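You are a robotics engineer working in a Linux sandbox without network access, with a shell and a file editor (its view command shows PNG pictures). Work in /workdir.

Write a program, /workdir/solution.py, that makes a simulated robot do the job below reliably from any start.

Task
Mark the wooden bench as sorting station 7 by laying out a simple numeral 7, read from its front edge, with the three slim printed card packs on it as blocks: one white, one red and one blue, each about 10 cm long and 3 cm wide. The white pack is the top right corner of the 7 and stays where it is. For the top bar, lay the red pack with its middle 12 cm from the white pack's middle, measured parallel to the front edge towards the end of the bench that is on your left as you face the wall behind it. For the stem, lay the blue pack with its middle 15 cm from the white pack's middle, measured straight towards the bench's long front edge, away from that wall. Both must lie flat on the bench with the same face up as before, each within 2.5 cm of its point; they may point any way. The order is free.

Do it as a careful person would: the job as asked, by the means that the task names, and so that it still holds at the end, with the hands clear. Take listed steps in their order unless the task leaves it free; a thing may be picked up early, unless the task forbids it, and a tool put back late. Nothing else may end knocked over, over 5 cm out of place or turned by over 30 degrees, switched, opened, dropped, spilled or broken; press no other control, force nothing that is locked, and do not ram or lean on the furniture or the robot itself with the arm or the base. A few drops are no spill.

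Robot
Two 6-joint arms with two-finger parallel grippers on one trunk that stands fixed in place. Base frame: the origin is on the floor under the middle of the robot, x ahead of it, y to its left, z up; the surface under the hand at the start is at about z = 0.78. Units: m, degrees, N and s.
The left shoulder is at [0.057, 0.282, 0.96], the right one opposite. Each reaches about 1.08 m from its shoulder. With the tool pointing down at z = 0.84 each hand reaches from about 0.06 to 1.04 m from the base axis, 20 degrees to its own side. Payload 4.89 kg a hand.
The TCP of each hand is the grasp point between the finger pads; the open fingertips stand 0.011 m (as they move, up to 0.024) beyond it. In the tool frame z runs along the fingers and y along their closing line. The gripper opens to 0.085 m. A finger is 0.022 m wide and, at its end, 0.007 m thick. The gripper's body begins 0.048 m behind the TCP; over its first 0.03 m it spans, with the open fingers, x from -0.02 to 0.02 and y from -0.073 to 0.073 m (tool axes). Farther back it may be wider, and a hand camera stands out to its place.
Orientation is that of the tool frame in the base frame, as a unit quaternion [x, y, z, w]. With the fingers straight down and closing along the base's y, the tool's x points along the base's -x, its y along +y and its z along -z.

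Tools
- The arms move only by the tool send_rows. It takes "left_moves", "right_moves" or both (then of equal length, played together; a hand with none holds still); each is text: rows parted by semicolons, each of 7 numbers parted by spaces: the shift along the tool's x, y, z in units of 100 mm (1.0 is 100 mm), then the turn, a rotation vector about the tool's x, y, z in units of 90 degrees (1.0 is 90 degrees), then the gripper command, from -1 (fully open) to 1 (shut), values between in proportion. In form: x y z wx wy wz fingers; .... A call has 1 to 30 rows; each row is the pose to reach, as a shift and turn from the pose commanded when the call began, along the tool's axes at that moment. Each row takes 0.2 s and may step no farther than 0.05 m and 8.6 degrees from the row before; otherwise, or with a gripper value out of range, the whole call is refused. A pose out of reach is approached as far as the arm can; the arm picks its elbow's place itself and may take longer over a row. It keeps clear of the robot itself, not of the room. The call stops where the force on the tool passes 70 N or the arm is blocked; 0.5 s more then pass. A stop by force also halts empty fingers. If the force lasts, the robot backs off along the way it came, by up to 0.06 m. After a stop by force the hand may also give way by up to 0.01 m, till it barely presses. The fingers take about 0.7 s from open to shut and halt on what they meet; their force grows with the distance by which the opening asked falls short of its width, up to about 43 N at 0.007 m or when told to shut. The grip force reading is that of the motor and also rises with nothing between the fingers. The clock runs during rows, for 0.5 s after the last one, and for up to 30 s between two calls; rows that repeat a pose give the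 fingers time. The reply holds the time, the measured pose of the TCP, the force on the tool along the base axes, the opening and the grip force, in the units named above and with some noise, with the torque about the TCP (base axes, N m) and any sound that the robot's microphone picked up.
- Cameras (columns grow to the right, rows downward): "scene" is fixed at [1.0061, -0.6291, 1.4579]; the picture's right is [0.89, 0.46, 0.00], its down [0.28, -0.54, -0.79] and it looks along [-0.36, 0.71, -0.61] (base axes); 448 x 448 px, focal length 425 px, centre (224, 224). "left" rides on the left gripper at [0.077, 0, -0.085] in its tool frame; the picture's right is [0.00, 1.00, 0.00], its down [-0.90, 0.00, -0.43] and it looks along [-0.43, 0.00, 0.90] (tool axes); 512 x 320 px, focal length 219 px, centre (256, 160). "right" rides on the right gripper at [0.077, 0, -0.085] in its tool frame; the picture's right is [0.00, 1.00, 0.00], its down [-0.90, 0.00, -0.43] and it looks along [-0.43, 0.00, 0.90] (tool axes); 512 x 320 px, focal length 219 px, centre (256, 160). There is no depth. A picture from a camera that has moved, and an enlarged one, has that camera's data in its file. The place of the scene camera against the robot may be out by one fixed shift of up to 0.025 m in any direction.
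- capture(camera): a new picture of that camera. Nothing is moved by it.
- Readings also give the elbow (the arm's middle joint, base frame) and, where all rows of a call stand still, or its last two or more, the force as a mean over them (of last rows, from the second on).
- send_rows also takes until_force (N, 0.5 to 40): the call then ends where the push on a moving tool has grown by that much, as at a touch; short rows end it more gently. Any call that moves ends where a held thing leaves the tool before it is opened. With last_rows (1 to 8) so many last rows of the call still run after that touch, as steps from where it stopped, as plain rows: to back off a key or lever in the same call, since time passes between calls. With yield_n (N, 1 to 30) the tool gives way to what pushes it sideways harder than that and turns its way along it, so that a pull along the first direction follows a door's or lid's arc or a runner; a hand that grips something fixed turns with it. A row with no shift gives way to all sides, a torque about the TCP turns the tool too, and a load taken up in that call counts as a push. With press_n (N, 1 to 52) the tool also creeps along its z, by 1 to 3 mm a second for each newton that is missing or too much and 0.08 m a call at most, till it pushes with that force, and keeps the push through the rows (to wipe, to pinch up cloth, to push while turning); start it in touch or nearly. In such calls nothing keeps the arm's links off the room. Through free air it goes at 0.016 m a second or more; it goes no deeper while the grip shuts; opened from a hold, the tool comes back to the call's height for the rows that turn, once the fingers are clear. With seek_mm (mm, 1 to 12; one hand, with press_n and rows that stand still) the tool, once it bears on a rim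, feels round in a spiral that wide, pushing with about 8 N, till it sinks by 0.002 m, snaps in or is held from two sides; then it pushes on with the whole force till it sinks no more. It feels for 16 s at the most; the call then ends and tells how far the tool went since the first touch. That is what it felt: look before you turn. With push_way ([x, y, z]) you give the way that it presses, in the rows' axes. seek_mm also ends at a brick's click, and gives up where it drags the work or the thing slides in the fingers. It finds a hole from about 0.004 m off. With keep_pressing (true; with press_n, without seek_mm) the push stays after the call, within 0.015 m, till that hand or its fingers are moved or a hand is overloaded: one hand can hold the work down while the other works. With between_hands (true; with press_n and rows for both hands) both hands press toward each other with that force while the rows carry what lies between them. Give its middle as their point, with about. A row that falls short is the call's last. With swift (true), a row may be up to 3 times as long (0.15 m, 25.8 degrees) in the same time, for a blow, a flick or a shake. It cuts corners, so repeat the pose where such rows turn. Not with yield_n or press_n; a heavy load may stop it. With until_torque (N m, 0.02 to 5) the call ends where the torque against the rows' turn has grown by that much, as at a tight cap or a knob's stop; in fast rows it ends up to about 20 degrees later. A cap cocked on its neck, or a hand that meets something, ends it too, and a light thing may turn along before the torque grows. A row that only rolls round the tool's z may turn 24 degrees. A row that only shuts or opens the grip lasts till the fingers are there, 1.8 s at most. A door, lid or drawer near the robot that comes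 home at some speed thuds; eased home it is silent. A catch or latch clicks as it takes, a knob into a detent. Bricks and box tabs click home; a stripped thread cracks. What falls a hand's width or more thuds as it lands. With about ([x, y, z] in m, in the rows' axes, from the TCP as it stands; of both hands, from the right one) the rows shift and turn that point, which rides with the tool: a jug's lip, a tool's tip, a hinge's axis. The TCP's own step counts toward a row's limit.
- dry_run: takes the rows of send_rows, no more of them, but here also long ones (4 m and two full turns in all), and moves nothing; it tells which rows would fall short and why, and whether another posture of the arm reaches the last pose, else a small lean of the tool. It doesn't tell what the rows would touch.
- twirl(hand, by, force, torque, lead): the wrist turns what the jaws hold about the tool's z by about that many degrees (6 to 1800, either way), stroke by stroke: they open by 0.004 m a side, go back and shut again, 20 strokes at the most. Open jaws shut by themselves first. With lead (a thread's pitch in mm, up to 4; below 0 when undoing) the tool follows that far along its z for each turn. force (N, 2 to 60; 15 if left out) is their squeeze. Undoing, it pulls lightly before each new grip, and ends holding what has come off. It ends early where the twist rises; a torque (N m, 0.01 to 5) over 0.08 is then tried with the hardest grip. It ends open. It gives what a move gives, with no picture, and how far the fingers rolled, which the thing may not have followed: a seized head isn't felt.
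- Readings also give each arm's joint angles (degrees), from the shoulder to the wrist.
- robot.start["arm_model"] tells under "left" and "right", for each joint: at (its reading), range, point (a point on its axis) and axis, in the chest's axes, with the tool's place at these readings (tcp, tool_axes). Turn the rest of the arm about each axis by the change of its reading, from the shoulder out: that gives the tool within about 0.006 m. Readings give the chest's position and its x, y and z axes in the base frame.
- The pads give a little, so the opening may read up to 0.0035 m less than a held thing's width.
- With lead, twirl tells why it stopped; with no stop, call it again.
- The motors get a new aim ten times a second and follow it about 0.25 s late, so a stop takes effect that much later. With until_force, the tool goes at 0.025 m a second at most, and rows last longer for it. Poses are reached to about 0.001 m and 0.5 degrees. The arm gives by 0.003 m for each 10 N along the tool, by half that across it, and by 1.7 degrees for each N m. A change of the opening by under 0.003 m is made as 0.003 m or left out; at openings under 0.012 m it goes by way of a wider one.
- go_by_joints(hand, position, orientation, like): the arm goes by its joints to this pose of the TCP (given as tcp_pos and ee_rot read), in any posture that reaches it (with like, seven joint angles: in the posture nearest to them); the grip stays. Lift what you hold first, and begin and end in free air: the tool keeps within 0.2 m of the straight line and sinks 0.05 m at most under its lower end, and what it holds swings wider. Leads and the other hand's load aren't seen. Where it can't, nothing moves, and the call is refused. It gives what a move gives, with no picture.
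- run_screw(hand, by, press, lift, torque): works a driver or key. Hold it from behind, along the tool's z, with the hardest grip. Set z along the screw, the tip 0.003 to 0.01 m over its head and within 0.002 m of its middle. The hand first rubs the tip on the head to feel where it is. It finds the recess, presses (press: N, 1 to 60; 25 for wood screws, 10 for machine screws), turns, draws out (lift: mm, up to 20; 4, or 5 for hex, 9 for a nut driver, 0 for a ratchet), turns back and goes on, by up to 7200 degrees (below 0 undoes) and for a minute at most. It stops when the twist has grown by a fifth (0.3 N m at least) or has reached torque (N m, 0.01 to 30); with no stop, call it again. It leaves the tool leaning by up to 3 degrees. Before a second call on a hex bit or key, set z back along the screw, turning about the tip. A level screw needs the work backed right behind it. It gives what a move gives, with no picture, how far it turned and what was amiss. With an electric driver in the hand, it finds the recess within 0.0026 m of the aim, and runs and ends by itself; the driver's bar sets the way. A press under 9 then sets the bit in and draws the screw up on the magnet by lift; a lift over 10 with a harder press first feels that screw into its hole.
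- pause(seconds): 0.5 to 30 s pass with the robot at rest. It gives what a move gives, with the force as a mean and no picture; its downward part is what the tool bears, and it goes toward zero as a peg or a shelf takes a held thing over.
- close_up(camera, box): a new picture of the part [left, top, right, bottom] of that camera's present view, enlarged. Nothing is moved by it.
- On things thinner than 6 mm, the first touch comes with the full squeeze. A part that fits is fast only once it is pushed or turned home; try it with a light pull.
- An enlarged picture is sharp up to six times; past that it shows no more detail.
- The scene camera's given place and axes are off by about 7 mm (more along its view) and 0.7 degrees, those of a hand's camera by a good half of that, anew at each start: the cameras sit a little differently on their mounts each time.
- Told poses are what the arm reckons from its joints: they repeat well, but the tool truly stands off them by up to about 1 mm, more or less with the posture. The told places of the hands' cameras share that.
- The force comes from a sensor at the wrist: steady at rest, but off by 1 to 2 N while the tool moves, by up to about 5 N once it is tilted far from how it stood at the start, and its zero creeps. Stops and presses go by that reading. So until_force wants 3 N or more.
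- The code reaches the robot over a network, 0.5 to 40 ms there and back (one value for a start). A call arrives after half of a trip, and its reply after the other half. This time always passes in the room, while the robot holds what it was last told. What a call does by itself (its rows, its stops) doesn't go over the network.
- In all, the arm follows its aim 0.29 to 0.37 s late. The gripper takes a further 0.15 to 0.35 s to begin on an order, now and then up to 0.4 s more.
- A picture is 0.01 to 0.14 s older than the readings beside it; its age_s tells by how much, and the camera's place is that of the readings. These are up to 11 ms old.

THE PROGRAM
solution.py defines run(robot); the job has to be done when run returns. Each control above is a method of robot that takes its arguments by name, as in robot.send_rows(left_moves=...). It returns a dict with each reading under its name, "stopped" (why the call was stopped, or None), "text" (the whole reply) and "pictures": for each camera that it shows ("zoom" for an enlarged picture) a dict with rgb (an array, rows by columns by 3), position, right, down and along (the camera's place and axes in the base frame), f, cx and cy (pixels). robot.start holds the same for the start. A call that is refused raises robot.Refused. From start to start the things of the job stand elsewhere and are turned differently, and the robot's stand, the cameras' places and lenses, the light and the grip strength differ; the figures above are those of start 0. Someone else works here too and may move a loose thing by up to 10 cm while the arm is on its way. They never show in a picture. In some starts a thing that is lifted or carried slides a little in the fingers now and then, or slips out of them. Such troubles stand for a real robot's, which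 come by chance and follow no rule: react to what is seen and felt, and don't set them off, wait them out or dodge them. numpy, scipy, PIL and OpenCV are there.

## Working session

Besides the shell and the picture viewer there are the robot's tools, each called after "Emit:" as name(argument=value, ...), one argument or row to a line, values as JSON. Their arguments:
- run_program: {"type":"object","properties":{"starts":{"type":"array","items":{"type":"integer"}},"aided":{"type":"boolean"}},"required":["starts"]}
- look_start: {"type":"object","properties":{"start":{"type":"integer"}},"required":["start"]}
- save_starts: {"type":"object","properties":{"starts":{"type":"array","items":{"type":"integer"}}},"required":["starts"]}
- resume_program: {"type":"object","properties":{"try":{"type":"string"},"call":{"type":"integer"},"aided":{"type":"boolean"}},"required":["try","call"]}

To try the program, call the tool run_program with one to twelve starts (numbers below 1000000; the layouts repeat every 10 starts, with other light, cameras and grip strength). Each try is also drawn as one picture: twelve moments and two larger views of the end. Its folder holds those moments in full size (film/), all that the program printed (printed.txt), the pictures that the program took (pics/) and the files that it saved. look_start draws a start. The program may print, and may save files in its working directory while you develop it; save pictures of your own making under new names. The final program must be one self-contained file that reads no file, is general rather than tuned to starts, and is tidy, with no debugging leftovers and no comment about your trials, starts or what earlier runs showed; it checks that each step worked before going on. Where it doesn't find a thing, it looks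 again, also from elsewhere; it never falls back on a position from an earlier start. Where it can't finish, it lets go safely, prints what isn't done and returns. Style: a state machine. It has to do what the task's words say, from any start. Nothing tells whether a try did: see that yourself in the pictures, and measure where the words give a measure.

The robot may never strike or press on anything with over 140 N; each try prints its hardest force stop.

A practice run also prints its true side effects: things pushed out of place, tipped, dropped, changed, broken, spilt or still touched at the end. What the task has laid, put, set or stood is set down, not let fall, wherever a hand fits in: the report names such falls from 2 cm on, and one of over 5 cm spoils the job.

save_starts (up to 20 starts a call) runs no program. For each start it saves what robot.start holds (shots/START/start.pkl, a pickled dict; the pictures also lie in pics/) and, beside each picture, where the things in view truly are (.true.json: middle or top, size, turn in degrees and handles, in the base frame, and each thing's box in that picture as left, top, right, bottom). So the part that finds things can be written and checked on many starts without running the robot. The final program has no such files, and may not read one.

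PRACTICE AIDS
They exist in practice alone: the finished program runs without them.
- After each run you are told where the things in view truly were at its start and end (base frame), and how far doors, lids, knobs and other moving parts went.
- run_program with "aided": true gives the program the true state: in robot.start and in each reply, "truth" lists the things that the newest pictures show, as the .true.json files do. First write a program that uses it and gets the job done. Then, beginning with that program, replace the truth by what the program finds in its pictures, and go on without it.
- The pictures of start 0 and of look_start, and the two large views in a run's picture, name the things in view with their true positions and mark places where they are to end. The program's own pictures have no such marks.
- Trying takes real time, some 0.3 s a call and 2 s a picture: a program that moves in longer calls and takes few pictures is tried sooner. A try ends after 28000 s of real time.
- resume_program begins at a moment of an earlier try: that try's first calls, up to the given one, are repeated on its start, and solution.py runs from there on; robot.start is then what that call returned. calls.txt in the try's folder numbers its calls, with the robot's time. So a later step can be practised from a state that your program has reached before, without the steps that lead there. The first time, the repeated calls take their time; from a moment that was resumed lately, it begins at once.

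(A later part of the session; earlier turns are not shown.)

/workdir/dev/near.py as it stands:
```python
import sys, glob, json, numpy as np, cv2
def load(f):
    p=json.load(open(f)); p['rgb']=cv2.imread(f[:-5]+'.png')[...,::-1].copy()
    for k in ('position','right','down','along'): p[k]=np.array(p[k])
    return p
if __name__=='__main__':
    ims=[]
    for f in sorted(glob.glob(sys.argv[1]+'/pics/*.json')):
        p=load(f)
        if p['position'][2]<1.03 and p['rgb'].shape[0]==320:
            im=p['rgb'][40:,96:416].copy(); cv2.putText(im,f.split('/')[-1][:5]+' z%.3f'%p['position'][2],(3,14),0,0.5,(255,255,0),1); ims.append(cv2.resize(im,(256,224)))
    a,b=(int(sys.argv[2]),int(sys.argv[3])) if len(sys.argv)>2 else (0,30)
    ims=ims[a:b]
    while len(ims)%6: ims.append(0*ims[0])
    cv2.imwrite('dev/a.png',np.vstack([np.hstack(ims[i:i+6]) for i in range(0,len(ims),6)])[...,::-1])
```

```bash
cd /workdir && cat -n solution.py | sed -n 1,420p
```

```text
     1	"""Lay out a numeral 7 on the bench with the white, the red and the blue pack.
     2	
     3	A hand pose is an array (x, y, z, heading, tilt) of the TCP, in metres and
     4	radians. The fingers close along a level line across the heading, and the tilt
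     5	leans them about that line, so a pack held by its sides stays flat.
     6	"""
     7	from dataclasses import dataclass
     8	from itertools import product
     9	
    10	import cv2
    11	import numpy as np
    12	from scipy import ndimage, optimize
    13	from scipy.spatial.transform import Rotation
    14	
    15	HANDS = {"left": 1.0, "right": -1.0}          # the sign of y on each hand's side
    16	COLOURS = ("white", "red", "blue")
    17	GOALS = {"red": (0.0, 0.12), "blue": (-0.15, 0.0)}   # from the white pack: to the wall, to the left
    18	PACK = np.array([0.095, 0.032, 0.016])        # length, width, height
    19	BENCH_Z = 0.78                                # nominal; corrected by touch
    20	TOLERANCE = 0.025
    21	AIM, LAST_AIM = 0.013, 0.019                  # a pack farther off is laid again
    22	MAX_ROUNDS = 20
    23	
    24	FULL_OPENING = 0.085
    25	READY_OPENING = 0.056                         # for straddling a pack
    26	GRIP_OPENING = PACK[1] - 0.008
    27	TOUCH_FORCE = 4.0
    28	FINGER_HALF_WIDTH = 0.011
    29	TIP_GAP = 0.002                               # fingertips over the bench while they grip
    30	LOW, HOVER, CARRY = 0.025, 0.075, 0.035       # heights of the approach and of the carry
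    31	
    32	# Hand poses (x, |y|, height over the bench, tilt in degrees) to look from.
    33	SURVEY_POSES = ((0.64, 0.20, 0.37, 0), (0.78, 0.20, 0.37, 12), (0.64, 0.55, 0.37, 5))
    34	SEARCH_POSES = ((0.84, 0.60, 0.37, 5), (0.88, 0.36, 0.37, 8), (0.84, 0.18, 0.33, 0),
    35	                (0.74, 0.30, 0.33, -15), SURVEY_POSES[-1])
    36	
    37	
    38	# ---------------------------------------------------------------- geometry
    39	
    40	def wrap(angle, period=2 * np.pi):
    41	    return (angle + period / 2) % period - period / 2
    42	
    43	
    44	def direction(angle):
    45	    return np.stack([np.cos(angle), np.sin(angle)], -1)
    46	
    47	
    48	def turned(xy, angle):
    49	    """Plane vectors turned by an angle."""
    50	    xy = np.asarray(xy, float)
    51	    return xy[..., :1] * direction(angle) + xy[..., 1:2] * direction(angle + np.pi / 2)
    52	
    53	
    54	def tool_axes(pose):
    55	    """Rotation matrices whose columns are the tool's x, y and z."""
    56	    ch, sh = np.cos(pose[..., 3]), np.sin(pose[..., 3])
    57	    ct, st = np.cos(pose[..., 4]), np.sin(pose[..., 4])
    58	    return np.stack([np.stack([-ct * ch, -ct * sh, -st], -1),
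    59	                     np.stack([-sh, ch, np.zeros_like(ch)], -1),
    60	                     np.stack([st * ch, st * sh, -ct], -1)], -1)
    61	
    62	
    63	def raised(pose, height):
    64	    return pose + np.array([0, 0, height, 0, 0])
    65	
    66	
    67	def hover_over(pose):
    68	    """The pose lifted clear of a pack and drawn back along the fingers."""
    69	    back = raised(pose, LOW)
    70	    back[..., :3] -= HOVER * tool_axes(pose)[..., 2]
    71	    return back
    72	
    73	
    74	def lookout(hand, spot, bench_z):
    75	    """A hand's pose for one of the survey or search poses."""
    76	    x, y, height, tilt = spot
    77	    return np.array([x, HANDS[hand] * y, bench_z + height, 0, np.radians(tilt)])
    78	
    79	
    80	def tip_length(opening):
    81	    """How far the fingertips stand beyond the TCP."""
    82	    return np.interp(opening, [0.0, 0.032, 0.043, 0.055, 0.068, 0.085],
    83	                     [0.024, 0.0231, 0.0221, 0.020, 0.0166, 0.011])
    84	
    85	
    86	def tip_depth(tilt, opening):
    87	    """How far the lowest corner of the fingertips lies under the TCP."""
    88	    return tip_length(opening) * np.cos(tilt) + FINGER_HALF_WIDTH * np.abs(np.sin(tilt))
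    89	
    90	
    91	def grip_pose(xy, heading, tilt, shift, bench_z):
    92	    """The pose that grips a pack at xy, `shift` along it from its middle."""
    93	    heading, tilt, shift = np.broadcast_arrays(heading, tilt, shift)
    94	    ahead = shift - tip_length(PACK[1]) * np.sin(tilt)
    95	    x, y = np.moveaxis(xy + ahead[..., None] * direction(heading), -1, 0)
    96	    return np.stack([x, y, bench_z + TIP_GAP + tip_depth(tilt, PACK[1]), heading, tilt], -1)
    97	
    98	
    99	def hand_balls(opening):
   100	    """Balls (x, y, z, radius in the tool frame) that cover the hand, fingers first."""
   101	    y, tip = opening / 2, tip_length(opening)
   102	    finger = [(-0.005, y + 0.004, tip - 0.006, 0.007), (0.005, y + 0.004, tip - 0.006, 0.007),
   103	              (0, y + 0.007, tip - 0.024, 0.013), (0, y + 0.013, tip - 0.046, 0.019),
   104	              (0, 0.030 + y / 2, -0.058, 0.022)]
   105	    body = [(0, 0, -0.070, 0.030), (0, 0, -0.110, 0.044), (0, 0, -0.160, 0.046),
   106	            (0, 0, -0.210, 0.052), (0, 0, -0.265, 0.062),
   107	            (0.080, 0, -0.098, 0.025), (-0.048, 0, -0.105, 0.028)]
   108	    return np.array([(a, s * b, c, r) for a, b, c, r in finger for s in (1, -1)] + body)
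   109	
   110	
   111	FINGER_BALLS = 8
   112	PACK_CORNERS = np.array(list(product((-0.5, 0.5), (-0.5, 0.5), (-0.5, 0.5)))) * PACK
   113	PACK_RIM = np.array(list(product(np.linspace(-0.5, 0.5, 7), (-0.5, 0.5)))) * PACK[:2]
   114	
   115	
   116	def steps(path, stride=0.04, turn=np.radians(7)):
   117	    """The poses after the first one along a path, in steps that fit a row."""
   118	    poses = []
   119	    for a, b in zip(path, path[1:]):
   120	        change = b - a
   121	        count = max(np.linalg.norm(change[:3]) / stride, np.hypot(*change[3:]) / turn)
   122	        poses += list(np.linspace(a, b, int(np.ceil(count)) + 1)[1:])
   123	    return np.array(poses or path[-1:])
   124	
   125	
   126	class Arm:
   127	    """The reach of one arm, from the robot's own model of it."""
   128	    MIN_SPARE, MAX_ROLL = 0.008, np.radians(168)
   129	
   130	    def __init__(self, start, hand):
   131	        model = start["arm_model"][hand]
   132	        point, axis = np.array(model["point"]), np.array(model["axis"])
   133	        across = axis[1]
   134	        in_plane = point - np.outer(point @ across, across)
   135	        self.hand, self.side = hand, HANDS[hand]
   136	        self.base = point[0] + start["chest position"]
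   137	        self.span = (np.linalg.norm(in_plane[3] - in_plane[1])
   138	                     + np.linalg.norm(in_plane[4] - in_plane[3]))
   139	        self.offset = (point[6] - point[0]) @ across
   140	        self.wrist = abs((point[6] - point[4]) @ axis[5])
   141	        self.length = abs((model["tcp"] - point[5]) @ axis[6])
   142	
   143	    def posture(self, pose):
   144	        """The reach left to spare and the roll of the last joint."""
   145	        x, y, z = np.moveaxis(tool_axes(pose), -1, 0)
   146	        wrist = pose[..., :3] - self.length * z - self.base
   147	        radius = np.maximum(np.hypot(wrist[..., 0], wrist[..., 1]), abs(self.offset))
   148	        pan = np.arctan2(wrist[..., 1], wrist[..., 0]) - np.arcsin(self.offset / radius)
   149	        across = np.stack([-np.sin(pan), np.cos(pan), np.zeros_like(pan)], -1)
   150	        link = np.cross(z, across)
   151	        link /= np.linalg.norm(link, axis=-1, keepdims=True)
   152	        used = np.linalg.norm(wrist - self.wrist * link - self.offset * across, axis=-1)
   153	        return self.span - used, np.arctan2((link * y).sum(-1), -(link * x).sum(-1))
   154	
   155	    def reaches(self, pose):
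   156	        spare, roll = self.posture(pose)
   157	        return (spare > self.MIN_SPARE) & (np.abs(roll) < self.MAX_ROLL)
   158	
   159	    def follows(self, poses):
   160	        """Whether the arm can pass through these poses in turn."""
   161	        roll = self.posture(poses)[1]
   162	        return self.reaches(poses).all() and (np.abs(np.diff(roll)) < 1).all()
   163	
   164	    def unwound(self, pose):
   165	        """The pose with its heading within half a turn of the arm's own."""
   166	        pose = pose.copy()
   167	        wrist = pose[..., :3] - self.length * tool_axes(pose)[..., 2] - self.base
   168	        pan = (np.arctan2(wrist[..., 1], wrist[..., 0])
   169	               - np.arcsin(self.offset / np.hypot(wrist[..., 0], wrist[..., 1])))
   170	        pose[..., 3] = pan + wrap(pose[..., 3] - pan)
   171	        return pose
   172	
   173	
   174	# -------------------------------------------------------------- perception
   175	
   176	@dataclass
   177	class Pack:
   178	    """A pack that lies flat on the bench."""
   179	    xy: np.ndarray
   180	    yaw: float
   181	    weight: float = 1.0
   182	
   183	    def corners(self, bench_z):
   184	        return np.c_[self.xy + turned(PACK_CORNERS[:, :2], self.yaw),
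   185	                     bench_z + PACK[2] / 2 + PACK_CORNERS[:, 2]]
   186	
   187	    def distance(self, points, bench_z):
   188	        outside = np.abs(turned(points[..., :2] - self.xy, -self.yaw)) - PACK[:2] / 2
   189	        above = np.maximum(points[..., 2] - bench_z - PACK[2], 0)
   190	        return np.hypot(np.linalg.norm(np.maximum(outside, 0), axis=-1), above)
   191	
   192	
   193	def mean_pack(packs):
   194	    weights = np.array([pack.weight for pack in packs])
   195	    axis = weights @ direction(2 * np.array([pack.yaw for pack in packs]))
   196	    return Pack(np.average([pack.xy for pack in packs], 0, weights),
   197	                np.arctan2(axis[1], axis[0]) / 2, weights.sum())
   198	
   199	
   200	class View:
   201	    """A picture, sorted into bare wood and the packs' colours, with the packs it shows."""
   202	    NORMALS = direction(np.linspace(0, 2 * np.pi, 32, endpoint=False))
   203	
   204	    def __init__(self, picture, bench_z):
   205	        self.bench_z = bench_z
   206	        self.position, self.f = np.array(picture["position"]), picture["f"]
   207	        self.axes = np.array([picture["right"], picture["down"], picture["along"]])
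   208	        self.lens = np.array([[self.f, 0, picture["cx"] - 0.5],
   209	                              [0, self.f, picture["cy"] - 0.5], [0, 0, 1]])
   210	        self.sort_pixels(picture["rgb"])
   211	        self.packs = {colour: self.find(colour) for colour in COLOURS}
   212	
   213	    def project(self, points):
   214	        seen = (points - self.position) @ (self.lens @ self.axes).T
   215	        return seen[..., :2] / np.maximum(seen[..., 2:], 1e-3)
   216	
   217	    def on_plane(self, pixels, z):
   218	        """Where the rays of pixels meet the level plane at z."""
   219	        rays = np.c_[pixels, np.ones(len(pixels))] @ np.linalg.inv(self.lens @ self.axes).T
   220	        reach = (z - self.position[2]) / np.minimum(rays[:, 2:], -1e-3)
   221	        return self.position[:2] + reach * rays[:, :2]
   222	
   223	    def sort_pixels(self, rgb):
   224	        """Colours are taken relative to the wood, which cancels light and colour cast."""
   225	        log = np.log(cv2.GaussianBlur(rgb.astype(np.float32), (0, 0), 0.8) + 8)
   226	        r, g, b = np.moveaxis(log, -1, 0)
   227	        tones = np.stack([r - g, b - (r + g) / 2, log.mean(-1)], -1)
   228	        rows, columns = np.mgrid[:len(r):4, :r.shape[1]:4].reshape(2, -1)
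   229	        x, y = self.on_plane(np.c_[columns, rows], self.bench_z).T
   230	        ahead = (x > 0.62) & (x < 1.15) & (np.abs(y) < 0.75)
   231	        sample = tones[rows, columns][ahead] if ahead.sum() > 200 else tones[rows, columns]
   232	        wood = np.median(sample[sample[:, 2] >= np.median(sample[:, 2])], 0)
   233	        red, blue, self.light = np.moveaxis(tones - wood, -1, 0)
   234	        self.wood = (np.abs(red) < 0.08) & (np.abs(blue) < 0.10) & (self.light > -1.1)
   235	        self.masks = {
   236	            "red": red + np.minimum(blue, 0) > 0.25,
   237	            "blue": (blue > 0.48) & (red < -0.08),
   238	            "white": (blue > 0.11) & (blue < 0.6) & (np.abs(red) < 0.2) & (self.light > -0.75)}
   239	
   240	    def blobs(self, colour):
   241	        """The convex outlines of the solid patches of a colour."""
   242	        mask = cv2.morphologyEx(self.masks[colour].astype(np.uint8), cv2.MORPH_CLOSE,
   243	                                np.ones((3, 3), np.uint8))
   244	        for contour in cv2.findContours(mask, cv2.RETR_EXTERNAL, cv2.CHAIN_APPROX_SIMPLE)[0]:
   245	            hull = cv2.convexHull(contour)[:, 0]
   246	            if cv2.contourArea(hull) > 60 and mask[self.inside(hull)].mean() > 0.55:
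   247	                yield hull
   248	
   249	    def inside(self, pixels, grow=0):
   250	        """The mask of the convex hull of pixels, grown by so many pixels."""
   251	        mask = np.zeros(self.wood.shape, np.uint8)
   252	        hull = cv2.convexHull(np.clip(np.round(pixels), -5000, 5000).astype(np.int32))
   253	        cv2.fillConvexPoly(mask, hull, 1)
   254	        if grow:
   255	            cv2.polylines(mask, [hull], True, 1, 2 * grow)
   256	        return mask > 0
   257	
   258	    def fit(self, hull, guess):
   259	        """The pack whose outline fits a patch, or None if the patch has another shape."""
   260	        extent = (hull @ self.NORMALS.T).max(0)
   261	
   262	        def gaps(values):
   263	            gap = (self.outline(Pack(values[:2], values[2])) @ self.NORMALS.T).max(0) - extent
   264	            return gap - np.clip(gap.mean(), -1.0, 1.5)
   265	
   266	        result = optimize.least_squares(gaps, [*guess.xy, guess.yaw], x_scale=[0.01, 0.01, 0.2],
   267	                                        loss="soft_l1", max_nfev=30)
   268	        misfit = np.sqrt(np.mean(result.fun ** 2))
   269	        distance = np.linalg.norm([*result.x[:2], self.bench_z] - self.position)
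   270	        if misfit > 0.5 + 0.0025 * self.f / distance:
   271	            return None
   272	        return Pack(result.x[:2], result.x[2], distance ** -2 / (1 + misfit ** 2))
   273	
   274	    def find(self, colour):
   275	        """The patches of a colour that have a pack's outline and lie on bare wood."""
   276	        found = []
   277	        for hull in self.blobs(colour):
   278	            ground = self.on_plane(hull, self.bench_z + PACK[2] / 2)
   279	            middle, sides, angle = cv2.minAreaRect(ground.astype(np.float32))
   280	            if not (0.07 < max(sides) < 0.17 and 0.015 < min(sides) < 0.085):
   281	                continue
   282	            if colour == "white" and np.percentile(self.light[self.inside(hull)], 85) < -0.1:
   283	                continue
   284	            yaw = np.radians(angle + 90 * (sides[1] > sides[0]))
   285	            pack = self.fit(hull, Pack(np.array(middle), yaw))
   286	            if pack and self.shows(outline := self.outline(pack)):
   287	                if self.wood[self.inside(outline, 6) & ~self.inside(outline, 3)].mean() > 0.55:
   288	                    found.append(pack)
   289	        return found
   290	
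   291	    def confirm(self, colour, expected):
   292	        """The pack as seen from close by, or None if it doesn't lie where it is expected."""
   293	        wanted = self.inside(self.outline(expected))
   294	        hull = max(self.blobs(colour), key=lambda h: wanted[self.inside(h)].sum(), default=None)
   295	        pack = None if hull is None else self.fit(hull, expected)
   296	        if pack is None:
   297	            return None
   298	        along, across = np.abs(turned(pack.xy - expected.xy, -expected.yaw))
   299	        twist = abs(wrap(pack.yaw - expected.yaw, np.pi))
   300	        print("    confirm %.4f %.4f %.1f" % (along, across, np.degrees(twist)))  # DEV
   301	        return pack if along < 0.02 and across < 0.012 and twist < np.radians(10) else None
   302	
   303	    def outline(self, pack):
   304	        return self.project(pack.corners(self.bench_z))
   305	
   306	    def lacks(self, pack):
   307	        """Whether there is bare wood where a pack should be."""
   308	        outline = self.outline(pack)
   309	        return self.shows(outline) and self.wood[self.inside(outline)].mean() > 0.7
   310	
   311	    def shows(self, pixels):
   312	        return bool(((pixels >= 0) & (pixels < self.wood.shape[::-1])).all())
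   313	
   314	    def open_pixels(self):
   315	        """The mask of the pixels that show nothing but the bench and the packs."""
   316	        clear = self.wood.copy()
   317	        for pack in sum(self.packs.values(), []):
   318	            clear |= self.inside(self.outline(pack), 4)
   319	        clear = cv2.medianBlur(clear.astype(np.uint8), 3)
   320	        return cv2.erode(clear, np.ones((3, 3), np.uint8))
   321	
   322	    def front_edge(self):
   323	        """Points where the wood ends on the robot's side."""
   324	        wood = cv2.medianBlur(self.wood.astype(np.uint8), 7)
   325	        columns = np.arange(8, wood.shape[1] - 8, 6)
   326	        rows = wood[:, columns].argmax(0)
   327	        return self.on_plane(np.c_[columns, rows][rows > 3], self.bench_z)
   328	
   329	
   330	def locate(views, colour):
   331	    """The place that the most views agree on for a pack and no later one denies, or None."""
   332	    seen = [pack for index, view in enumerate(views) for pack in view.packs[colour]
   333	            if not any(later.lacks(pack) for later in views[index + 1:])]
   334	    groups = [mean_pack([b for b in seen if np.linalg.norm(a.xy - b.xy) < 0.025]) for a in seen]
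   335	    return max(groups, key=lambda pack: pack.weight, default=None)
   336	
   337	
   338	def find_front_edge(views):
   339	    """The front edge as (x where y is 0, the angle of the way to the wall), or None."""
   340	    points = np.vstack([view.front_edge() for view in views])
   341	    best = np.zeros(len(points), bool)
   342	    for angle in np.radians(np.arange(-30, 30.1, 0.5)):
   343	        depth = points @ direction(angle)
   344	        near = np.abs(depth[:, None] - depth) < 0.008
   345	        if near.size and near.sum(1).max() > best.sum():
   346	            best = near[near.sum(1).argmax()]
   347	    if best.sum() < 30 or np.ptp(points[best, 1]) < 0.4:
   348	        return None
   349	    slope, x = np.polyfit(points[best, 1], points[best, 0], 1)
   350	    return x, -np.arctan(slope)
   351	
   352	
   353	class Bench:
   354	    """The bench with the packs on it and the distance to whatever else stands there.
   355	
   356	    Space is free where some view looks through it onto bare wood.
   357	    """
   358	    ORIGIN, CELL, SHAPE = np.array([0.35, -1.0]), 0.005, (220, 420)
   359	    LAYER, LAYERS = 0.01, 30
   360	
   361	    def __init__(self, views, packs, edge, z):
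   362	        self.packs, self.z = packs, z
   363	        self.edge_x, self.angle = edge
   364	        cells = np.moveaxis(np.indices(self.SHAPE), 0, -1) * self.CELL + self.ORIGIN
   365	        taken = np.ones((self.LAYERS, *self.SHAPE), bool)
   366	        for view in views:
   367	            clear = view.open_pixels()
   368	            for layer in range(self.LAYERS):
   369	                taken[layer] &= ~self.seen_through(view, clear, z + layer * self.LAYER)
   370	        taken[:, self.inset(cells) < 0.02] = False
   371	        self.field = ndimage.distance_transform_edt(
   372	            ~self.standing(taken), (self.LAYER, self.CELL, self.CELL))
   373	
   374	    def seen_through(self, view, clear, z):
   375	        """The cells at height z through which a view sees open pixels."""
   376	        to_room = np.c_[self.CELL * np.eye(3)[:, :2], [*self.ORIGIN, z] - view.position]
   377	        to_pixels = view.lens @ view.axes @ to_room
   378	        seen = cv2.warpPerspective(clear, to_pixels, self.SHAPE,
   379	                                   flags=cv2.WARP_INVERSE_MAP | cv2.INTER_NEAREST).T
   380	        rows, columns = np.ogrid[:self.SHAPE[0], :self.SHAPE[1]]
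   381	        depth = to_pixels[2, 0] * rows + to_pixels[2, 1] * columns + to_pixels[2, 2]
   382	        return (seen > 0) & (depth > 0.03)
   383	
   384	    def standing(self, taken):
   385	        """Keep what stands on the bench, bridging thin necks, and fill it from below."""
   386	        foot = ndimage.binary_dilation(taken[0], iterations=2)
   387	        top, air = np.where(taken[0], 0, -1), np.zeros(self.SHAPE, int)
   388	        for layer in range(1, self.LAYERS):
   389	            solid = taken[layer] & foot & (air <= 5)
   390	            top[solid] = layer
   391	            air = np.where(solid, 0, air + 1)
   392	        return np.arange(self.LAYERS)[:, None, None] <= top
   393	
   394	    def inset(self, xy):
   395	        """How far points lie behind the front edge."""
   396	        return (xy - [self.edge_x, 0]) @ direction(self.angle)
   397	
   398	    def goal(self, colour):
   399	        return self.packs["white"].xy + turned(GOALS[colour], self.angle)
   400	
   401	    def error(self, colour):
   402	        return np.linalg.norm(self.packs[colour].xy - self.goal(colour))
   403	
   404	    def distance(self, points, without=None):
   405	        """The distance to the nearest thing, leaving one pack out."""
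   406	        index = [(points[..., 2] - self.z) / self.LAYER - 0.5,
   407	                 *np.moveaxis((points[..., :2] - self.ORIGIN) / self.CELL, -1, 0)]
   408	        distance = ndimage.map_coordinates(self.field, index, order=1, mode="nearest")
   409	        distance += np.maximum(index[0] - self.LAYERS, 0) * self.LAYER
   410	        for colour, pack in self.packs.items():
   411	            if colour != without:
   412	                distance = np.minimum(distance, pack.distance(points, self.z))
   413	        return distance
   414	
   415	    def hand_room(self, arm, pose, opening, without=None):
   416	        """The hand's clearance from the things, the bench and the parked other hand."""
   417	        balls = hand_balls(opening)
   418	        points = pose[..., None, :3] + balls[:, :3] @ np.swapaxes(tool_axes(pose), -1, -2)
   419	        room = np.minimum(self.distance(points, without),
   420	                          arm.side * points[..., 1] + SURVEY_POSES[-1][1] - 0.12)
```

```bash
cd /workdir && cat -n solution.py | sed -n 421,1000p
```

```text
   421	        room[..., FINGER_BALLS:] = np.minimum(room, points[..., 2] - self.z)[..., FINGER_BALLS:]
   422	        return (room - balls[:, 3]).min(-1)
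   423	
   424	    def pack_room(self, colour, xy, yaw, height):
   425	        """The clearance of a pack at a height over the bench."""
   426	        rim = xy[..., None, :] + turned(PACK_RIM, yaw[..., None])
   427	        z = np.broadcast_to(np.asarray(self.z + height)[..., None, None], (*rim.shape[:-1], 1))
   428	        return self.distance(np.concatenate([rim, z], -1), colour).min(-1)
   429	
   430	
   431	# ---------------------------------------------------------------- planning
   432	
   433	@dataclass
   434	class Move:
   435	    """One way to take a pack and lay it down again."""
   436	    cost: float
   437	    colour: str
   438	    arm: Arm
   439	    shift: float
   440	    target: np.ndarray
   441	    pick: np.ndarray
   442	    place: np.ndarray
   443	    approach: list = None
   444	    carry: list = None
   445	
   446	
   447	class Planner:
   448	    """Chooses hand, grip and way by reach and clearance."""
   449	    TILTS = np.radians(np.arange(-55, 46, 5))
   450	    SHIFTS = np.linspace(-0.03, 0.03, 7)
   451	    HEADINGS = np.radians(np.arange(0, 360, 15))
   452	    MIN_ROOM, GOOD_ROOM, RELAY_COST = 0.003, 0.03, 4.0
   453	
   454	    def __init__(self, arms, bench):
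   455	        self.arms, self.bench = arms, bench
   456	
   457	    def crowding(self, room):
   458	        return np.where(room < self.MIN_ROOM, np.inf,
   459	                        (np.maximum(self.GOOD_ROOM - room, 0) / 0.01) ** 2)
   460	
   461	    def pose_cost(self, arm, colour, pose):
   462	        """The cost of coming down to gripping poses; infinite where that can't be done."""
   463	        hover = hover_over(pose)
   464	        way = np.stack([pose, raised(pose, CARRY), (raised(pose, LOW) + hover) / 2, hover], -2)
   465	        spare, roll = arm.posture(way)
   466	        able = arm.reaches(way).all(-1) & (np.ptp(roll, axis=-1) < 1)
   467	        cost = np.full(able.shape, np.inf)
   468	        if able.any():
   469	            room = self.bench.hand_room(arm, way[able], READY_OPENING, colour).min(-1)
   470	            cost[able] = (self.crowding(room) + 0.3 * np.abs(roll[able][:, 0])
   471	                          + (np.maximum(0.04 - spare[able].min(-1), 0) / 0.02) ** 2)
   472	        return cost
   473	
   474	    def moves(self, colour, pack, target, count=12):
   475	        """The cheapest grips that take a pack to a target, cheapest first."""
   476	        bench, found = self.bench, []
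   477	        room = bench.pack_room(colour, target, self.HEADINGS, 0.0)
   478	        for arm, heading in product(self.arms, (pack.yaw, pack.yaw + np.pi)):
   479	            tilt, shift = (grid.ravel() for grid in np.meshgrid(self.TILTS, self.SHIFTS))
   480	            pick = arm.unwound(grip_pose(pack.xy, heading, tilt, shift, bench.z))
   481	            cost = (self.pose_cost(arm, colour, pick)
   482	                    + (tilt / np.radians(25)) ** 2 + (shift / 0.015) ** 2)
   483	            able = np.isfinite(cost)
   484	            if not able.any():
   485	                continue
   486	            pick, cost, tilt, shift = pick[able], cost[able], tilt[able], shift[able]
   487	            place = arm.unwound(
   488	                grip_pose(target, self.HEADINGS, tilt[:, None], shift[:, None], bench.z))
   489	            cost = (cost[:, None] + self.pose_cost(arm, colour, place) + self.crowding(room)
   490	                    + 0.4 * np.abs(place[..., 3] - pick[:, None, 3]))
   491	            for index in np.argsort(cost, axis=None)[:count]:
   492	                i, j = np.unravel_index(index, cost.shape)
   493	                if np.isfinite(cost[i, j]):
   494	                    found.append(Move(cost[i, j], colour, arm, shift[i], target,
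   495	                                      pick[i], place[i, j]))
   496	        return sorted(found, key=lambda move: move.cost)
   497	
   498	    def direct(self, colour, pack, target):
   499	        """The cheapest move to a target for which there are ways to come and to carry."""
   500	        for move in self.moves(colour, pack, target):
   501	            parked = lookout(move.arm.hand, SURVEY_POSES[-1], self.bench.z)
   502	            move.carry = self.carry_route(move, raised(move.pick, CARRY), raised(move.place, CARRY))
   503	            move.approach = move.carry and self.free_route(move.arm, parked, hover_over(move.pick))
   504	            if move.approach:
   505	                return move
   506	        return None
   507	
   508	    def staging_spots(self, colour):
   509	        """Free spots in front, where both hands reach, nearest to the pack's way first."""
   510	        bench = self.bench
   511	        spots = np.array([[bench.edge_x, 0] + turned((inset, y), bench.angle) for inset, y in
   512	                          product(np.arange(0.11, 0.28, 0.04), np.arange(-0.2, 0.21, 0.05))])
   513	        room = bench.distance(np.c_[spots, np.full(len(spots), bench.z)], colour)
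   514	        spots = spots[room > 0.085]
   515	        for other in GOALS:
   516	            spots = spots[np.linalg.norm(spots - bench.goal(other), axis=1) > 0.11]
   517	        stretch = np.max([np.linalg.norm(spots - arm.base[:2], axis=1) for arm in self.arms], 0)
   518	        way = sum(np.linalg.norm(spots - end, axis=1)
   519	                  for end in (bench.packs[colour].xy, bench.goal(colour)))
   520	        return spots[np.argsort(way + 4 * np.maximum(stretch - 0.84, 0))]
   521	
   522	    def best(self, colour):
   523	        """The next move of a pack: to its goal, or to where a better grip can be taken."""
   524	        pack, goal = self.bench.packs[colour], self.bench.goal(colour)
   525	        best = self.direct(colour, pack, goal)
   526	        if best is not None and best.cost < 2 * self.RELAY_COST:
   527	            return best
   528	        for spot in self.staging_spots(colour)[:2]:
   529	            first = self.direct(colour, pack, spot)
   530	            second = first and self.direct(colour, Pack(spot, first.place[3]), goal)
   531	            if second:
   532	                first.cost += second.cost + self.RELAY_COST
   533	                if best is None or first.cost < best.cost:
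   534	                    best = first
   535	        return best
   536	
   537	    def aside(self, colour):
   538	        """A move that only takes a pack out of the way."""
   539	        pack = self.bench.packs[colour]
   540	        spots = [spot for spot in self.staging_spots(colour)
   541	                 if np.linalg.norm(spot - pack.xy) > 0.05]
   542	        return next(filter(None, (self.direct(colour, pack, spot) for spot in spots[:3])), None)
   543	
   544	    def detours(self, arm, start, end):
   545	        """Pairs of poses by which a way may go: straight, drawn in, or swung to a side."""
   546	        ends = np.array([start, end])
   547	        inward = arm.base[:2] - ends[:, :2]
   548	        inward /= np.linalg.norm(inward, axis=1, keepdims=True)
   549	        run = end[:2] - start[:2]
   550	        aside = direction(np.arctan2(run[1], run[0]) + np.pi / 2)
   551	        yield ends
   552	        for way, far in product((inward, -direction(self.bench.angle), aside, -aside),
   553	                                (0.05, 0.11, 0.2)):
   554	            vias = ends.copy()
   555	            vias[:, :2] += far * way
   556	            yield vias
   557	
   558	    def route(self, arm, start, end, rises, risk_of):
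   559	        """The way between two poses with the least length and risk, or None."""
   560	        best, best_cost = None, np.inf
   561	        for rise, vias in product(rises, list(self.detours(arm, start, end))):
   562	            vias = vias.copy()
   563	            vias[:, 2] = np.maximum(vias[:, 2], vias[:, 2].min() + rise)
   564	            path = [start, *vias, end]
   565	            length = np.linalg.norm(np.diff(path, axis=0)[:, :3], axis=1).sum()
   566	            poses = steps(path, 0.01, np.radians(4))
   567	            if length < best_cost and arm.follows(poses):
   568	                cost = length + 0.01 * risk_of(poses).sum()
   569	                if cost < best_cost:
   570	                    best, best_cost = path[1:], cost
   571	        return best
   572	
   573	    def free_route(self, arm, start, end):
   574	        """A way for the empty hand."""
   575	        def risk_of(poses):
   576	            room = self.bench.hand_room(arm, poses, FULL_OPENING)
   577	            return self.crowding(room) + self.crowding(room / 3 + self.MIN_ROOM)
   578	
   579	        return self.route(arm, start, end, (0.04, 0.12, 0.2, 0.28), risk_of)
   580	
   581	    def carry_route(self, move, start, end):
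   582	        """A way for the held pack: low, over the bench, and round things rather than over."""
   583	        bench, middle = self.bench, turned(move.target - move.place[:2], -move.place[3])
   584	
   585	        def risk_of(poses):
   586	            xy, height = poses[:, :2] + turned(middle, poses[:, 3]), poses[:, 2] - move.place[2]
   587	            room = np.minimum(bench.pack_room(move.colour, xy, poses[:, 3], height),
   588	                              bench.hand_room(move.arm, poses, PACK[1], move.colour))
   589	            below = bench.pack_room(move.colour, xy, poses[:, 3], 0.0)
   590	            inset = bench.inset(xy)
   591	            off_bench = inset < min(0.06, inset[0] - 0.005, inset[-1] - 0.005)
   592	            return (2 * self.crowding(room) + self.crowding(np.maximum(below, self.MIN_ROOM))
   593	                    + 200 * (height - CARRY) + np.where(off_bench, np.inf, 0))
   594	
   595	        return self.route(move.arm, start, end, (0.0, 0.03, 0.07, 0.12), risk_of)
   596	
   597	
   598	# ------------------------------------------------------------------ motion
   599	
   600	class Hands:
   601	    """Moves the hands through poses and keeps their latest readings."""
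   602	
   603	    def __init__(self, robot):
   604	        self.robot, self.readings = robot, robot.start
   605	        self.arms = {hand: Arm(robot.start, hand) for hand in HANDS}
   606	        self.asked = dict.fromkeys(HANDS, FULL_OPENING)
   607	
   608	    def frame(self, hand):
   609	        return (np.array(self.readings[f"{hand}_tcp_pos"]),
   610	                Rotation.from_quat(self.readings[f"{hand}_ee_rot"]).as_matrix())
   611	
   612	    def pose(self, hand):
   613	        position, axes = self.frame(hand)
   614	        heading = np.arctan2(-axes[0, 1], axes[1, 1])
   615	        tilt = np.arctan2(axes[:2, 2] @ direction(heading), -axes[2, 2])
   616	        return self.arms[hand].unwound(np.array([*position, heading, tilt]))
   617	
   618	    def opening(self, hand):
   619	        return self.readings[f"{hand}_opening"]
   620	
   621	    def holds(self, hand):
   622	        return (self.readings[f"{hand}_finger_force"] > 4
   623	                and self.opening(hand) > self.asked[hand] + 0.002)
   624	
   625	    def rows(self, hand, poses):
   626	        position, axes = self.frame(hand)
   627	        shifts = (poses[:, :3] - position) @ axes / 0.1
   628	        turns = Rotation.from_matrix(axes.T @ tool_axes(poses)).as_rotvec() / (np.pi / 2)
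   629	        fingers = np.full(len(poses), 1 - 2 * self.asked[hand] / FULL_OPENING)
   630	        return "; ".join(" ".join(f"{value:.4f}" for value in row)
   631	                         for row in np.c_[shifts, turns, fingers])
   632	
   633	    def play(self, poses, **options):
   634	        """Play equally long lists of poses by hand; gives why it stopped, or None."""
   635	        count = len(next(iter(poses.values())))
   636	        for first in range(0, count, 24):
   637	            self.readings = self.robot.send_rows(
   638	                **{f"{hand}_moves": self.rows(hand, part[first:first + 24])
   639	                   for hand, part in poses.items()}, **options)
   640	            if self.readings["stopped"]:
   641	                return self.readings["stopped"]
   642	        return None
   643	
   644	    def follow(self, paths, stride=0.04):
   645	        """Move each hand along its path; true if they all arrived."""
   646	        poses = {hand: steps([self.pose(hand), *path], stride) for hand, path in paths.items()}
   647	        count = max(map(len, poses.values())) + 1
   648	        stopped = self.play({hand: np.pad(part, ((0, count - len(part)), (0, 0)), "edge")
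   649	                             for hand, part in poses.items()})
   650	        if stopped:
   651	            print("A move was stopped:", stopped)
   652	        return not stopped and all(
   653	            np.linalg.norm(self.pose(hand)[:3] - path[-1][:3]) < 0.015
   654	            for hand, path in paths.items())
   655	
   656	    def lower(self, hand, end):
   657	        """Move slowly to a pose; true if the hand met something on the way."""
   658	        poses = steps([self.pose(hand), end], 0.0025)
   659	        return bool(self.play({hand: poses}, until_force=TOUCH_FORCE))
   660	
   661	    def set_fingers(self, hand, opening):
   662	        self.asked[hand] = opening
   663	        self.play({hand: np.array([self.pose(hand)] * 2)})
   664	
   665	
   666	# ----------------------------------------------------------- state machine
   667	
   668	class Job:
   669	    """Each state is a method that gives the next state, or None at the end."""
   670	
   671	    def __init__(self, robot):
   672	        self.robot, self.hands = robot, Hands(robot)
   673	        self.bench_z, self.edge = BENCH_Z, None
   674	        self.views, self.bench, self.planner, self.move = [], None, None, None
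   675	        self.rounds, self.rechecked = 0, False
   676	        self.laid = dict.fromkeys(GOALS, 0)   # how often each pack was set down at its point
   677	        self.doubted = None                   # where a close look last failed to find a pack
   678	        self.trusted = False                  # whether a survey has found it there even so
   679	
   680	    def run(self):
   681	        state = self.survey
   682	        while state:
   683	            print(f"[{self.hands.readings['clock']:6.1f} s] {state.__name__}")
   684	            try:
   685	                state = state()
   686	            except self.robot.Refused as refusal:
   687	                print("A call was refused:", refusal)
   688	                self.bench = None
   689	                state = self.report if state == self.let_go else self.let_go
   690	
   691	    @property
   692	    def hand(self):
   693	        return self.move.arm.hand
   694	
   695	    def look(self, camera):
   696	        return View(self.robot.capture(camera=camera)["pictures"][camera], self.bench_z)
   697	
   698	    def look_from(self, spots):
   699	        """Add views from these poses and model the bench; gives what wasn't found."""
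   700	        self.hands.asked = dict.fromkeys(HANDS, FULL_OPENING)
   701	        for spot in spots:
   702	            self.hands.follow({hand: [lookout(hand, spot, self.bench_z)] for hand in HANDS})
   703	            self.views += [self.look(hand) for hand in HANDS]
   704	        packs = {colour: pack for colour in COLOURS if (pack := locate(self.views, colour))}
   705	        self.edge = self.edge or find_front_edge(self.views)
   706	        print("   ", {c: (p.xy.round(4).tolist(), round(float(np.degrees(p.yaw)), 1)) for c, p in packs.items()}, np.round(self.edge, 4))  # DEV
   707	        if self.edge and "white" in packs:
   708	            self.bench = Bench(self.views, packs, self.edge, self.bench_z)
   709	            self.planner = Planner(self.hands.arms.values(), self.bench)
   710	        return ([f"the {colour} pack" for colour in COLOURS if colour not in packs]
   711	                + ["the front edge"] * (self.edge is None))
   712	
   713	    def look_closely(self):
   714	        """The pack to be taken as the hand's camera sees it, or None if it has been moved."""
   715	        colour = self.move.colour
   716	        known = self.bench.packs[colour]
   717	        seen = self.look(self.hand).confirm(colour, known)
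   718	        if seen is None and not self.trusted:
   719	            print(f"The {colour} pack is not where it was.")
   720	            self.doubted = known.xy
   721	            return None
   722	        return seen or known
   723	
   724	    def survey(self):
   725	        """Look over the whole bench; this leaves both hands high up at their sides."""
   726	        self.views, self.bench, self.move = [], None, None
   727	        return self.search if self.look_from(SURVEY_POSES) else self.choose
   728	
   729	    def search(self):
   730	        """Look again from other places."""
   731	        missing = self.look_from(SEARCH_POSES)
   732	        if missing:
   733	            print("Could not find", " or ".join(missing))
   734	        return self.choose if self.bench else self.report
   735	
   736	    def choose(self):
   737	        """Plan the next move of a pack that isn't at its point."""
   738	        self.rounds += 1
   739	        bench = self.bench
   740	        todo = [colour for colour in GOALS if colour in bench.packs
   741	                and bench.error(colour) > (AIM if self.laid[colour] < 2 else LAST_AIM)]
   742	        if self.rounds > MAX_ROUNDS:
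   743	            return self.report
   744	        if not todo:
   745	            return self.cross_check
   746	        self.move = next(filter(None, map(self.planner.best, todo)), None)
   747	        if self.move is None and len(todo) > 1:
   748	            self.move = next(filter(None, map(self.planner.aside, todo)), None)
   749	        if self.move is None:
   750	            print("There is no clear way to move the", " or the ".join(todo), "pack.")
   751	            return self.report
   752	        here = bench.packs[self.move.colour].xy
   753	        self.trusted = self.doubted is not None and np.linalg.norm(here - self.doubted) < 0.006
   754	        m = self.move; print("   ", m.colour, m.arm.hand, "cost %.1f shift %.3f tilt %.0f head %.0f -> %.0f" % (m.cost, m.shift, *np.degrees([m.pick[4], m.pick[3], m.place[3]])), m.target.round(3))  # DEV
   755	        return self.approach
   756	
   757	    def approach(self):
   758	        """Hover over the pack and check that it still lies where it was seen."""
   759	        move = self.move
   760	        self.hands.asked[self.hand] = READY_OPENING
   761	        seen = self.hands.follow({self.hand: move.approach}) and self.look_closely()
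   762	        if not seen:
   763	            return self.withdraw
   764	        known = self.bench.packs[move.colour]
   765	        across = turned(seen.xy - known.xy, -known.yaw)[1]
   766	        move.pick[:2] += turned((0, across / 2), known.yaw)
   767	        move.pick[3] += wrap(seen.yaw - known.yaw, np.pi) / 2
   768	        return self.descend
   769	
   770	    def descend(self):
   771	        """Straddle the pack, feeling for the bench with the fingertips."""
   772	        move, hands, hand = self.move, self.hands, self.hand
   773	        if not hands.follow({hand: [raised(move.pick, LOW)]}, 0.025):
   774	            return self.back_out
   775	        touched = hands.lower(hand, raised(move.pick, -0.018))
   776	        pose = hands.pose(hand)
   777	        felt = pose[2] - tip_depth(pose[4], hands.opening(hand))
   778	        print("    felt %.4f" % felt)  # DEV
   779	        if not touched or abs(felt - self.bench_z) > 0.008:
   780	            print("The fingertips did not come down on the bench.")
   781	            return self.back_out
   782	        self.bench_z = felt
   783	        for planned in (move.pick, move.place):
   784	            planned[2] = felt + TIP_GAP + tip_depth(planned[4], PACK[1])
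   785	        ready = hands.follow({hand: [move.pick]}) and self.look_closely()
   786	        return self.grasp if ready else self.back_out
   787	
   788	    def grasp(self):
   789	        """Close on the pack and check that it is held squarely by its sides."""
   790	        self.hands.set_fingers(self.hand, GRIP_OPENING)
   791	        r = self.hands.readings; print("    grip", r[self.hand + "_opening"], r[self.hand + "_finger_force"])  # DEV
   792	        if self.hands.holds(self.hand) and self.hands.opening(self.hand) < PACK[1] + 0.005:
   793	            return self.carry
   794	        print("The grip did not take.")
   795	        return self.release
   796	
   797	    def carry(self):
   798	        """Lift the pack a little and take it over its target."""
   799	        for leg, stride in (([raised(self.move.pick, CARRY)], 0.012), (self.move.carry, 0.025)):
   800	            arrived = self.hands.follow({self.hand: leg}, stride)
   801	            if not self.hands.holds(self.hand):
   802	                print("The pack slipped out.")
   803	                return self.release
   804	            if not arrived:
   805	                return self.put_back
   806	        return self.set_down
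   807	
   808	    def set_down(self):
   809	        """Lower the pack until the bench bears it."""
   810	        move = self.move
   811	        touched = self.hands.lower(self.hand, raised(move.place, -0.01))
   812	        early = self.hands.pose(self.hand)[2] - move.place[2]
   813	        print("    down %.4f" % early)  # DEV
   814	        if not self.hands.holds(self.hand):
   815	            print("The pack slipped out.")
   816	        elif not touched or early > PACK[2] - 0.003:
   817	            print("The pack did not come down on the bench.")
   818	            return self.put_back
   819	        elif np.allclose(move.target, self.bench.goal(move.colour)):
   820	            self.laid[move.colour] += 1
   821	        return self.release
   822	
   823	    def put_back(self):
   824	        """Return the held pack to where it was taken from."""
   825	        move, start = self.move, self.hands.pose(self.hand)
   826	        end = raised(move.pick, CARRY)
   827	        start[2] = max(start[2], end[2])
   828	        path = self.planner.carry_route(move, start, end)
   829	        if path:
   830	            self.hands.follow({self.hand: [start, *path]}, 0.025)
   831	        self.lay_here()
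   832	        return self.release
   833	
   834	    def lay_here(self):
   835	        """Lower a held pack straight down until something bears it."""
   836	        if self.hands.holds(self.hand):
   837	            end = self.hands.pose(self.hand)
   838	            end[2] = self.move.pick[2] - 0.01
   839	            self.hands.lower(self.hand, end)
   840	
   841	    def open_fingers(self):
   842	        for _ in range(3):
   843	            self.hands.set_fingers(self.hand, READY_OPENING)
   844	            if self.hands.opening(self.hand) > READY_OPENING - 0.005:
   845	                return
   846	
   847	    def release(self):
   848	        """Open the fingers until they are free of the pack."""
   849	        self.open_fingers()
   850	        return self.back_out
   851	
   852	    def back_out(self):
   853	        """Rise from around the pack."""
   854	        pose = self.hands.pose(self.hand)
   855	        self.hands.follow({self.hand: [raised(pose, LOW), hover_over(pose)]}, 0.02)
   856	        return self.withdraw
   857	
   858	    def withdraw(self):
   859	        """Take the hand up to where the next survey begins."""
   860	        start, end = self.hands.pose(self.hand), lookout(self.hand, SURVEY_POSES[0], self.bench_z)
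   861	        path = self.planner.free_route(self.move.arm, start, end)
   862	        self.hands.follow({self.hand: path or [raised(hover_over(start), 0.05), end]})
   863	        return self.survey
   864	
   865	    def cross_check(self):
   866	        """Make sure by the scene camera that nothing was moved during the survey."""
   867	        found = self.look("scene").packs
   868	        for colour, white in product(GOALS, found["white"][:1]):
   869	            goal = white.xy + turned(GOALS[colour], self.bench.angle)
   870	            errors = [np.linalg.norm(pack.xy - goal) for pack in found[colour]]
   871	            print("    cross", colour, np.round(errors, 4))  # DEV
   872	            if errors and min(errors) > TOLERANCE and not self.rechecked:
   873	                self.rechecked = True
   874	                return self.survey
   875	        return self.report
   876	
   877	    def let_go(self):
   878	        """Set down whatever is held and raise the hand."""
   879	        if self.move:
   880	            self.lay_here()
   881	            self.open_fingers()
   882	            self.hands.follow({self.hand: [hover_over(self.hands.pose(self.hand))]})
   883	        return self.report
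   884	
   885	    def report(self):
   886	        """Say what is done and what isn't."""
   887	        for colour in GOALS:
   888	            if self.bench is None or colour not in self.bench.packs:
   889	                print(f"Not done: the {colour} pack could not be confirmed at its point.")
   890	            else:
   891	                error = self.bench.error(colour)
   892	                print(f"{'Done' if error < TOLERANCE else 'Not done'}: the {colour} pack lies "
   893	                      f"{1000 * error:.0f} mm from its point.")
   894	        return None
   895	
   896	
   897	def run(robot):
   898	    Job(robot).run()
```

```bash
cd /workdir && cat dev/mc.py && echo ------- && cat dev/mc2.py && ls runs && nproc
```

```text
import sys,glob,pickle,time; sys.path.insert(0,'.'); sys.path.insert(0,'dev')
import numpy as np, solution as S, cv2
from near import load
RUNS={0:'004_start0',1:'005_start1',2:'005_start2',3:'005_start3',4:'005_start14',5:'005_start5',6:'005_start6',7:'005_start7',8:'005_start8',9:'003_start9'}
start=pickle.load(open('shots/0/start.pkl','rb'))
arms=[S.Arm(start,h) for h in S.HANDS]
def bench_of(run):
    fs=[f for f in sorted(glob.glob(f'runs/{run}/pics/*.json')) if '/000_' not in f][:6]
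    views=[S.View(load(f),0.78) for f in fs]
    packs={c:S.locate(views,c) for c in S.COLOURS}
    return S.Bench(views,packs,S.find_front_edge(views),0.78)
if __name__=='__main__':
    ims=[]
    for k,run in RUNS.items():
        b=bench_of(run); h=(b.field==0).sum(0)
        im=cv2.applyColorMap(np.clip(h*8+(h>0)*15,0,255).astype(np.uint8),cv2.COLORMAP_TURBO)
        for c,p in b.packs.items():
            pts=((p.corners(0.78)[:,:2]-b.ORIGIN)/b.CELL)[:,::-1]
            cv2.fillConvexPoly(im,cv2.convexHull(np.round(pts).astype(np.int32)),{'white':(255,255,255),'red':(0,0,255),'blue':(255,80,0)}[c])
        cv2.putText(im,str(k),(200,25),0,0.8,(255,255,255),2)
        ims.append(im[::-1,::-1])
    ims+= [0*ims[0]]*2
    cv2.imwrite('dev/a.png',np.vstack([np.hstack(ims[i:i+3]) for i in range(0,12,3)]))
-------
import sys; sys.path.insert(0,'dev')
from mc import *
import copy
from multiprocessing import Pool
N=int(sys.argv[1]); YAW=float(sys.argv[2])
def solve(b):
    pl=S.Planner(arms,b); log=[]
    for r in range(7):
        todo=[c for c in S.GOALS if b.error(c)>0.013]
        if not todo: return True,log
        m=next(filter(None,map(pl.best,todo)),None)
        if m is None and len(todo)>1: m=next(filter(None,map(pl.aside,todo)),None)
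        if m is None: return False,log+[('stuck',todo)]
        log.append((m.colour,m.arm.hand[0],round(float(m.cost),1),round(np.degrees(m.pick[4])),round(float(m.shift),2),round(float(max(p[2] for p in m.carry)-m.place[2]),3)))
        b.packs[m.colour]=S.Pack(m.target,m.place[3])
    return False,log
def work(k):
    b=bench_of(RUNS[k]); base=dict(b.packs); rng=np.random.default_rng(k); out=[]; n=0;bad=0;high=0; T=0
    while n<N:
        c=['red','blue','red','blue','white'][n%5]; b.packs=dict(base)
        p=S.Pack(base[c].xy+rng.uniform(0.05,0.1)*S.direction(rng.uniform(0,7)),base[c].yaw+np.radians(rng.uniform(-YAW,YAW)))
        room=b.pack_room(c,p.xy,np.array(p.yaw),0.0)
        if room<0.004 or b.inset(p.xy)<0.02: continue
        b.packs[c]=p; n+=1; t=time.time()
        ok,log=solve(b); T=max(T,time.time()-t)
        if not ok or any(l[-1]>0.05 for l in log) or len(log)>3:
            bad+=not ok; out.append(f'  {k} {"ok " if ok else "BAD"} {c} {p.xy.round(3)} yaw {np.degrees(p.yaw):.0f} room {room:.3f} {log}')
    return f'layout {k}: {bad}/{N} unsolved, max {T:.1f}s\n'+'\n'.join(out)
with Pool(2) as P:
    for r in P.imap(work,range(10)): print(r,flush=True)
002_start9
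003_start0
003_start4
003_start9
004_start0
004_start4
005_start1
005_start14
005_start2
005_start3
005_start5
005_start6
005_start7
005_start8
2
```

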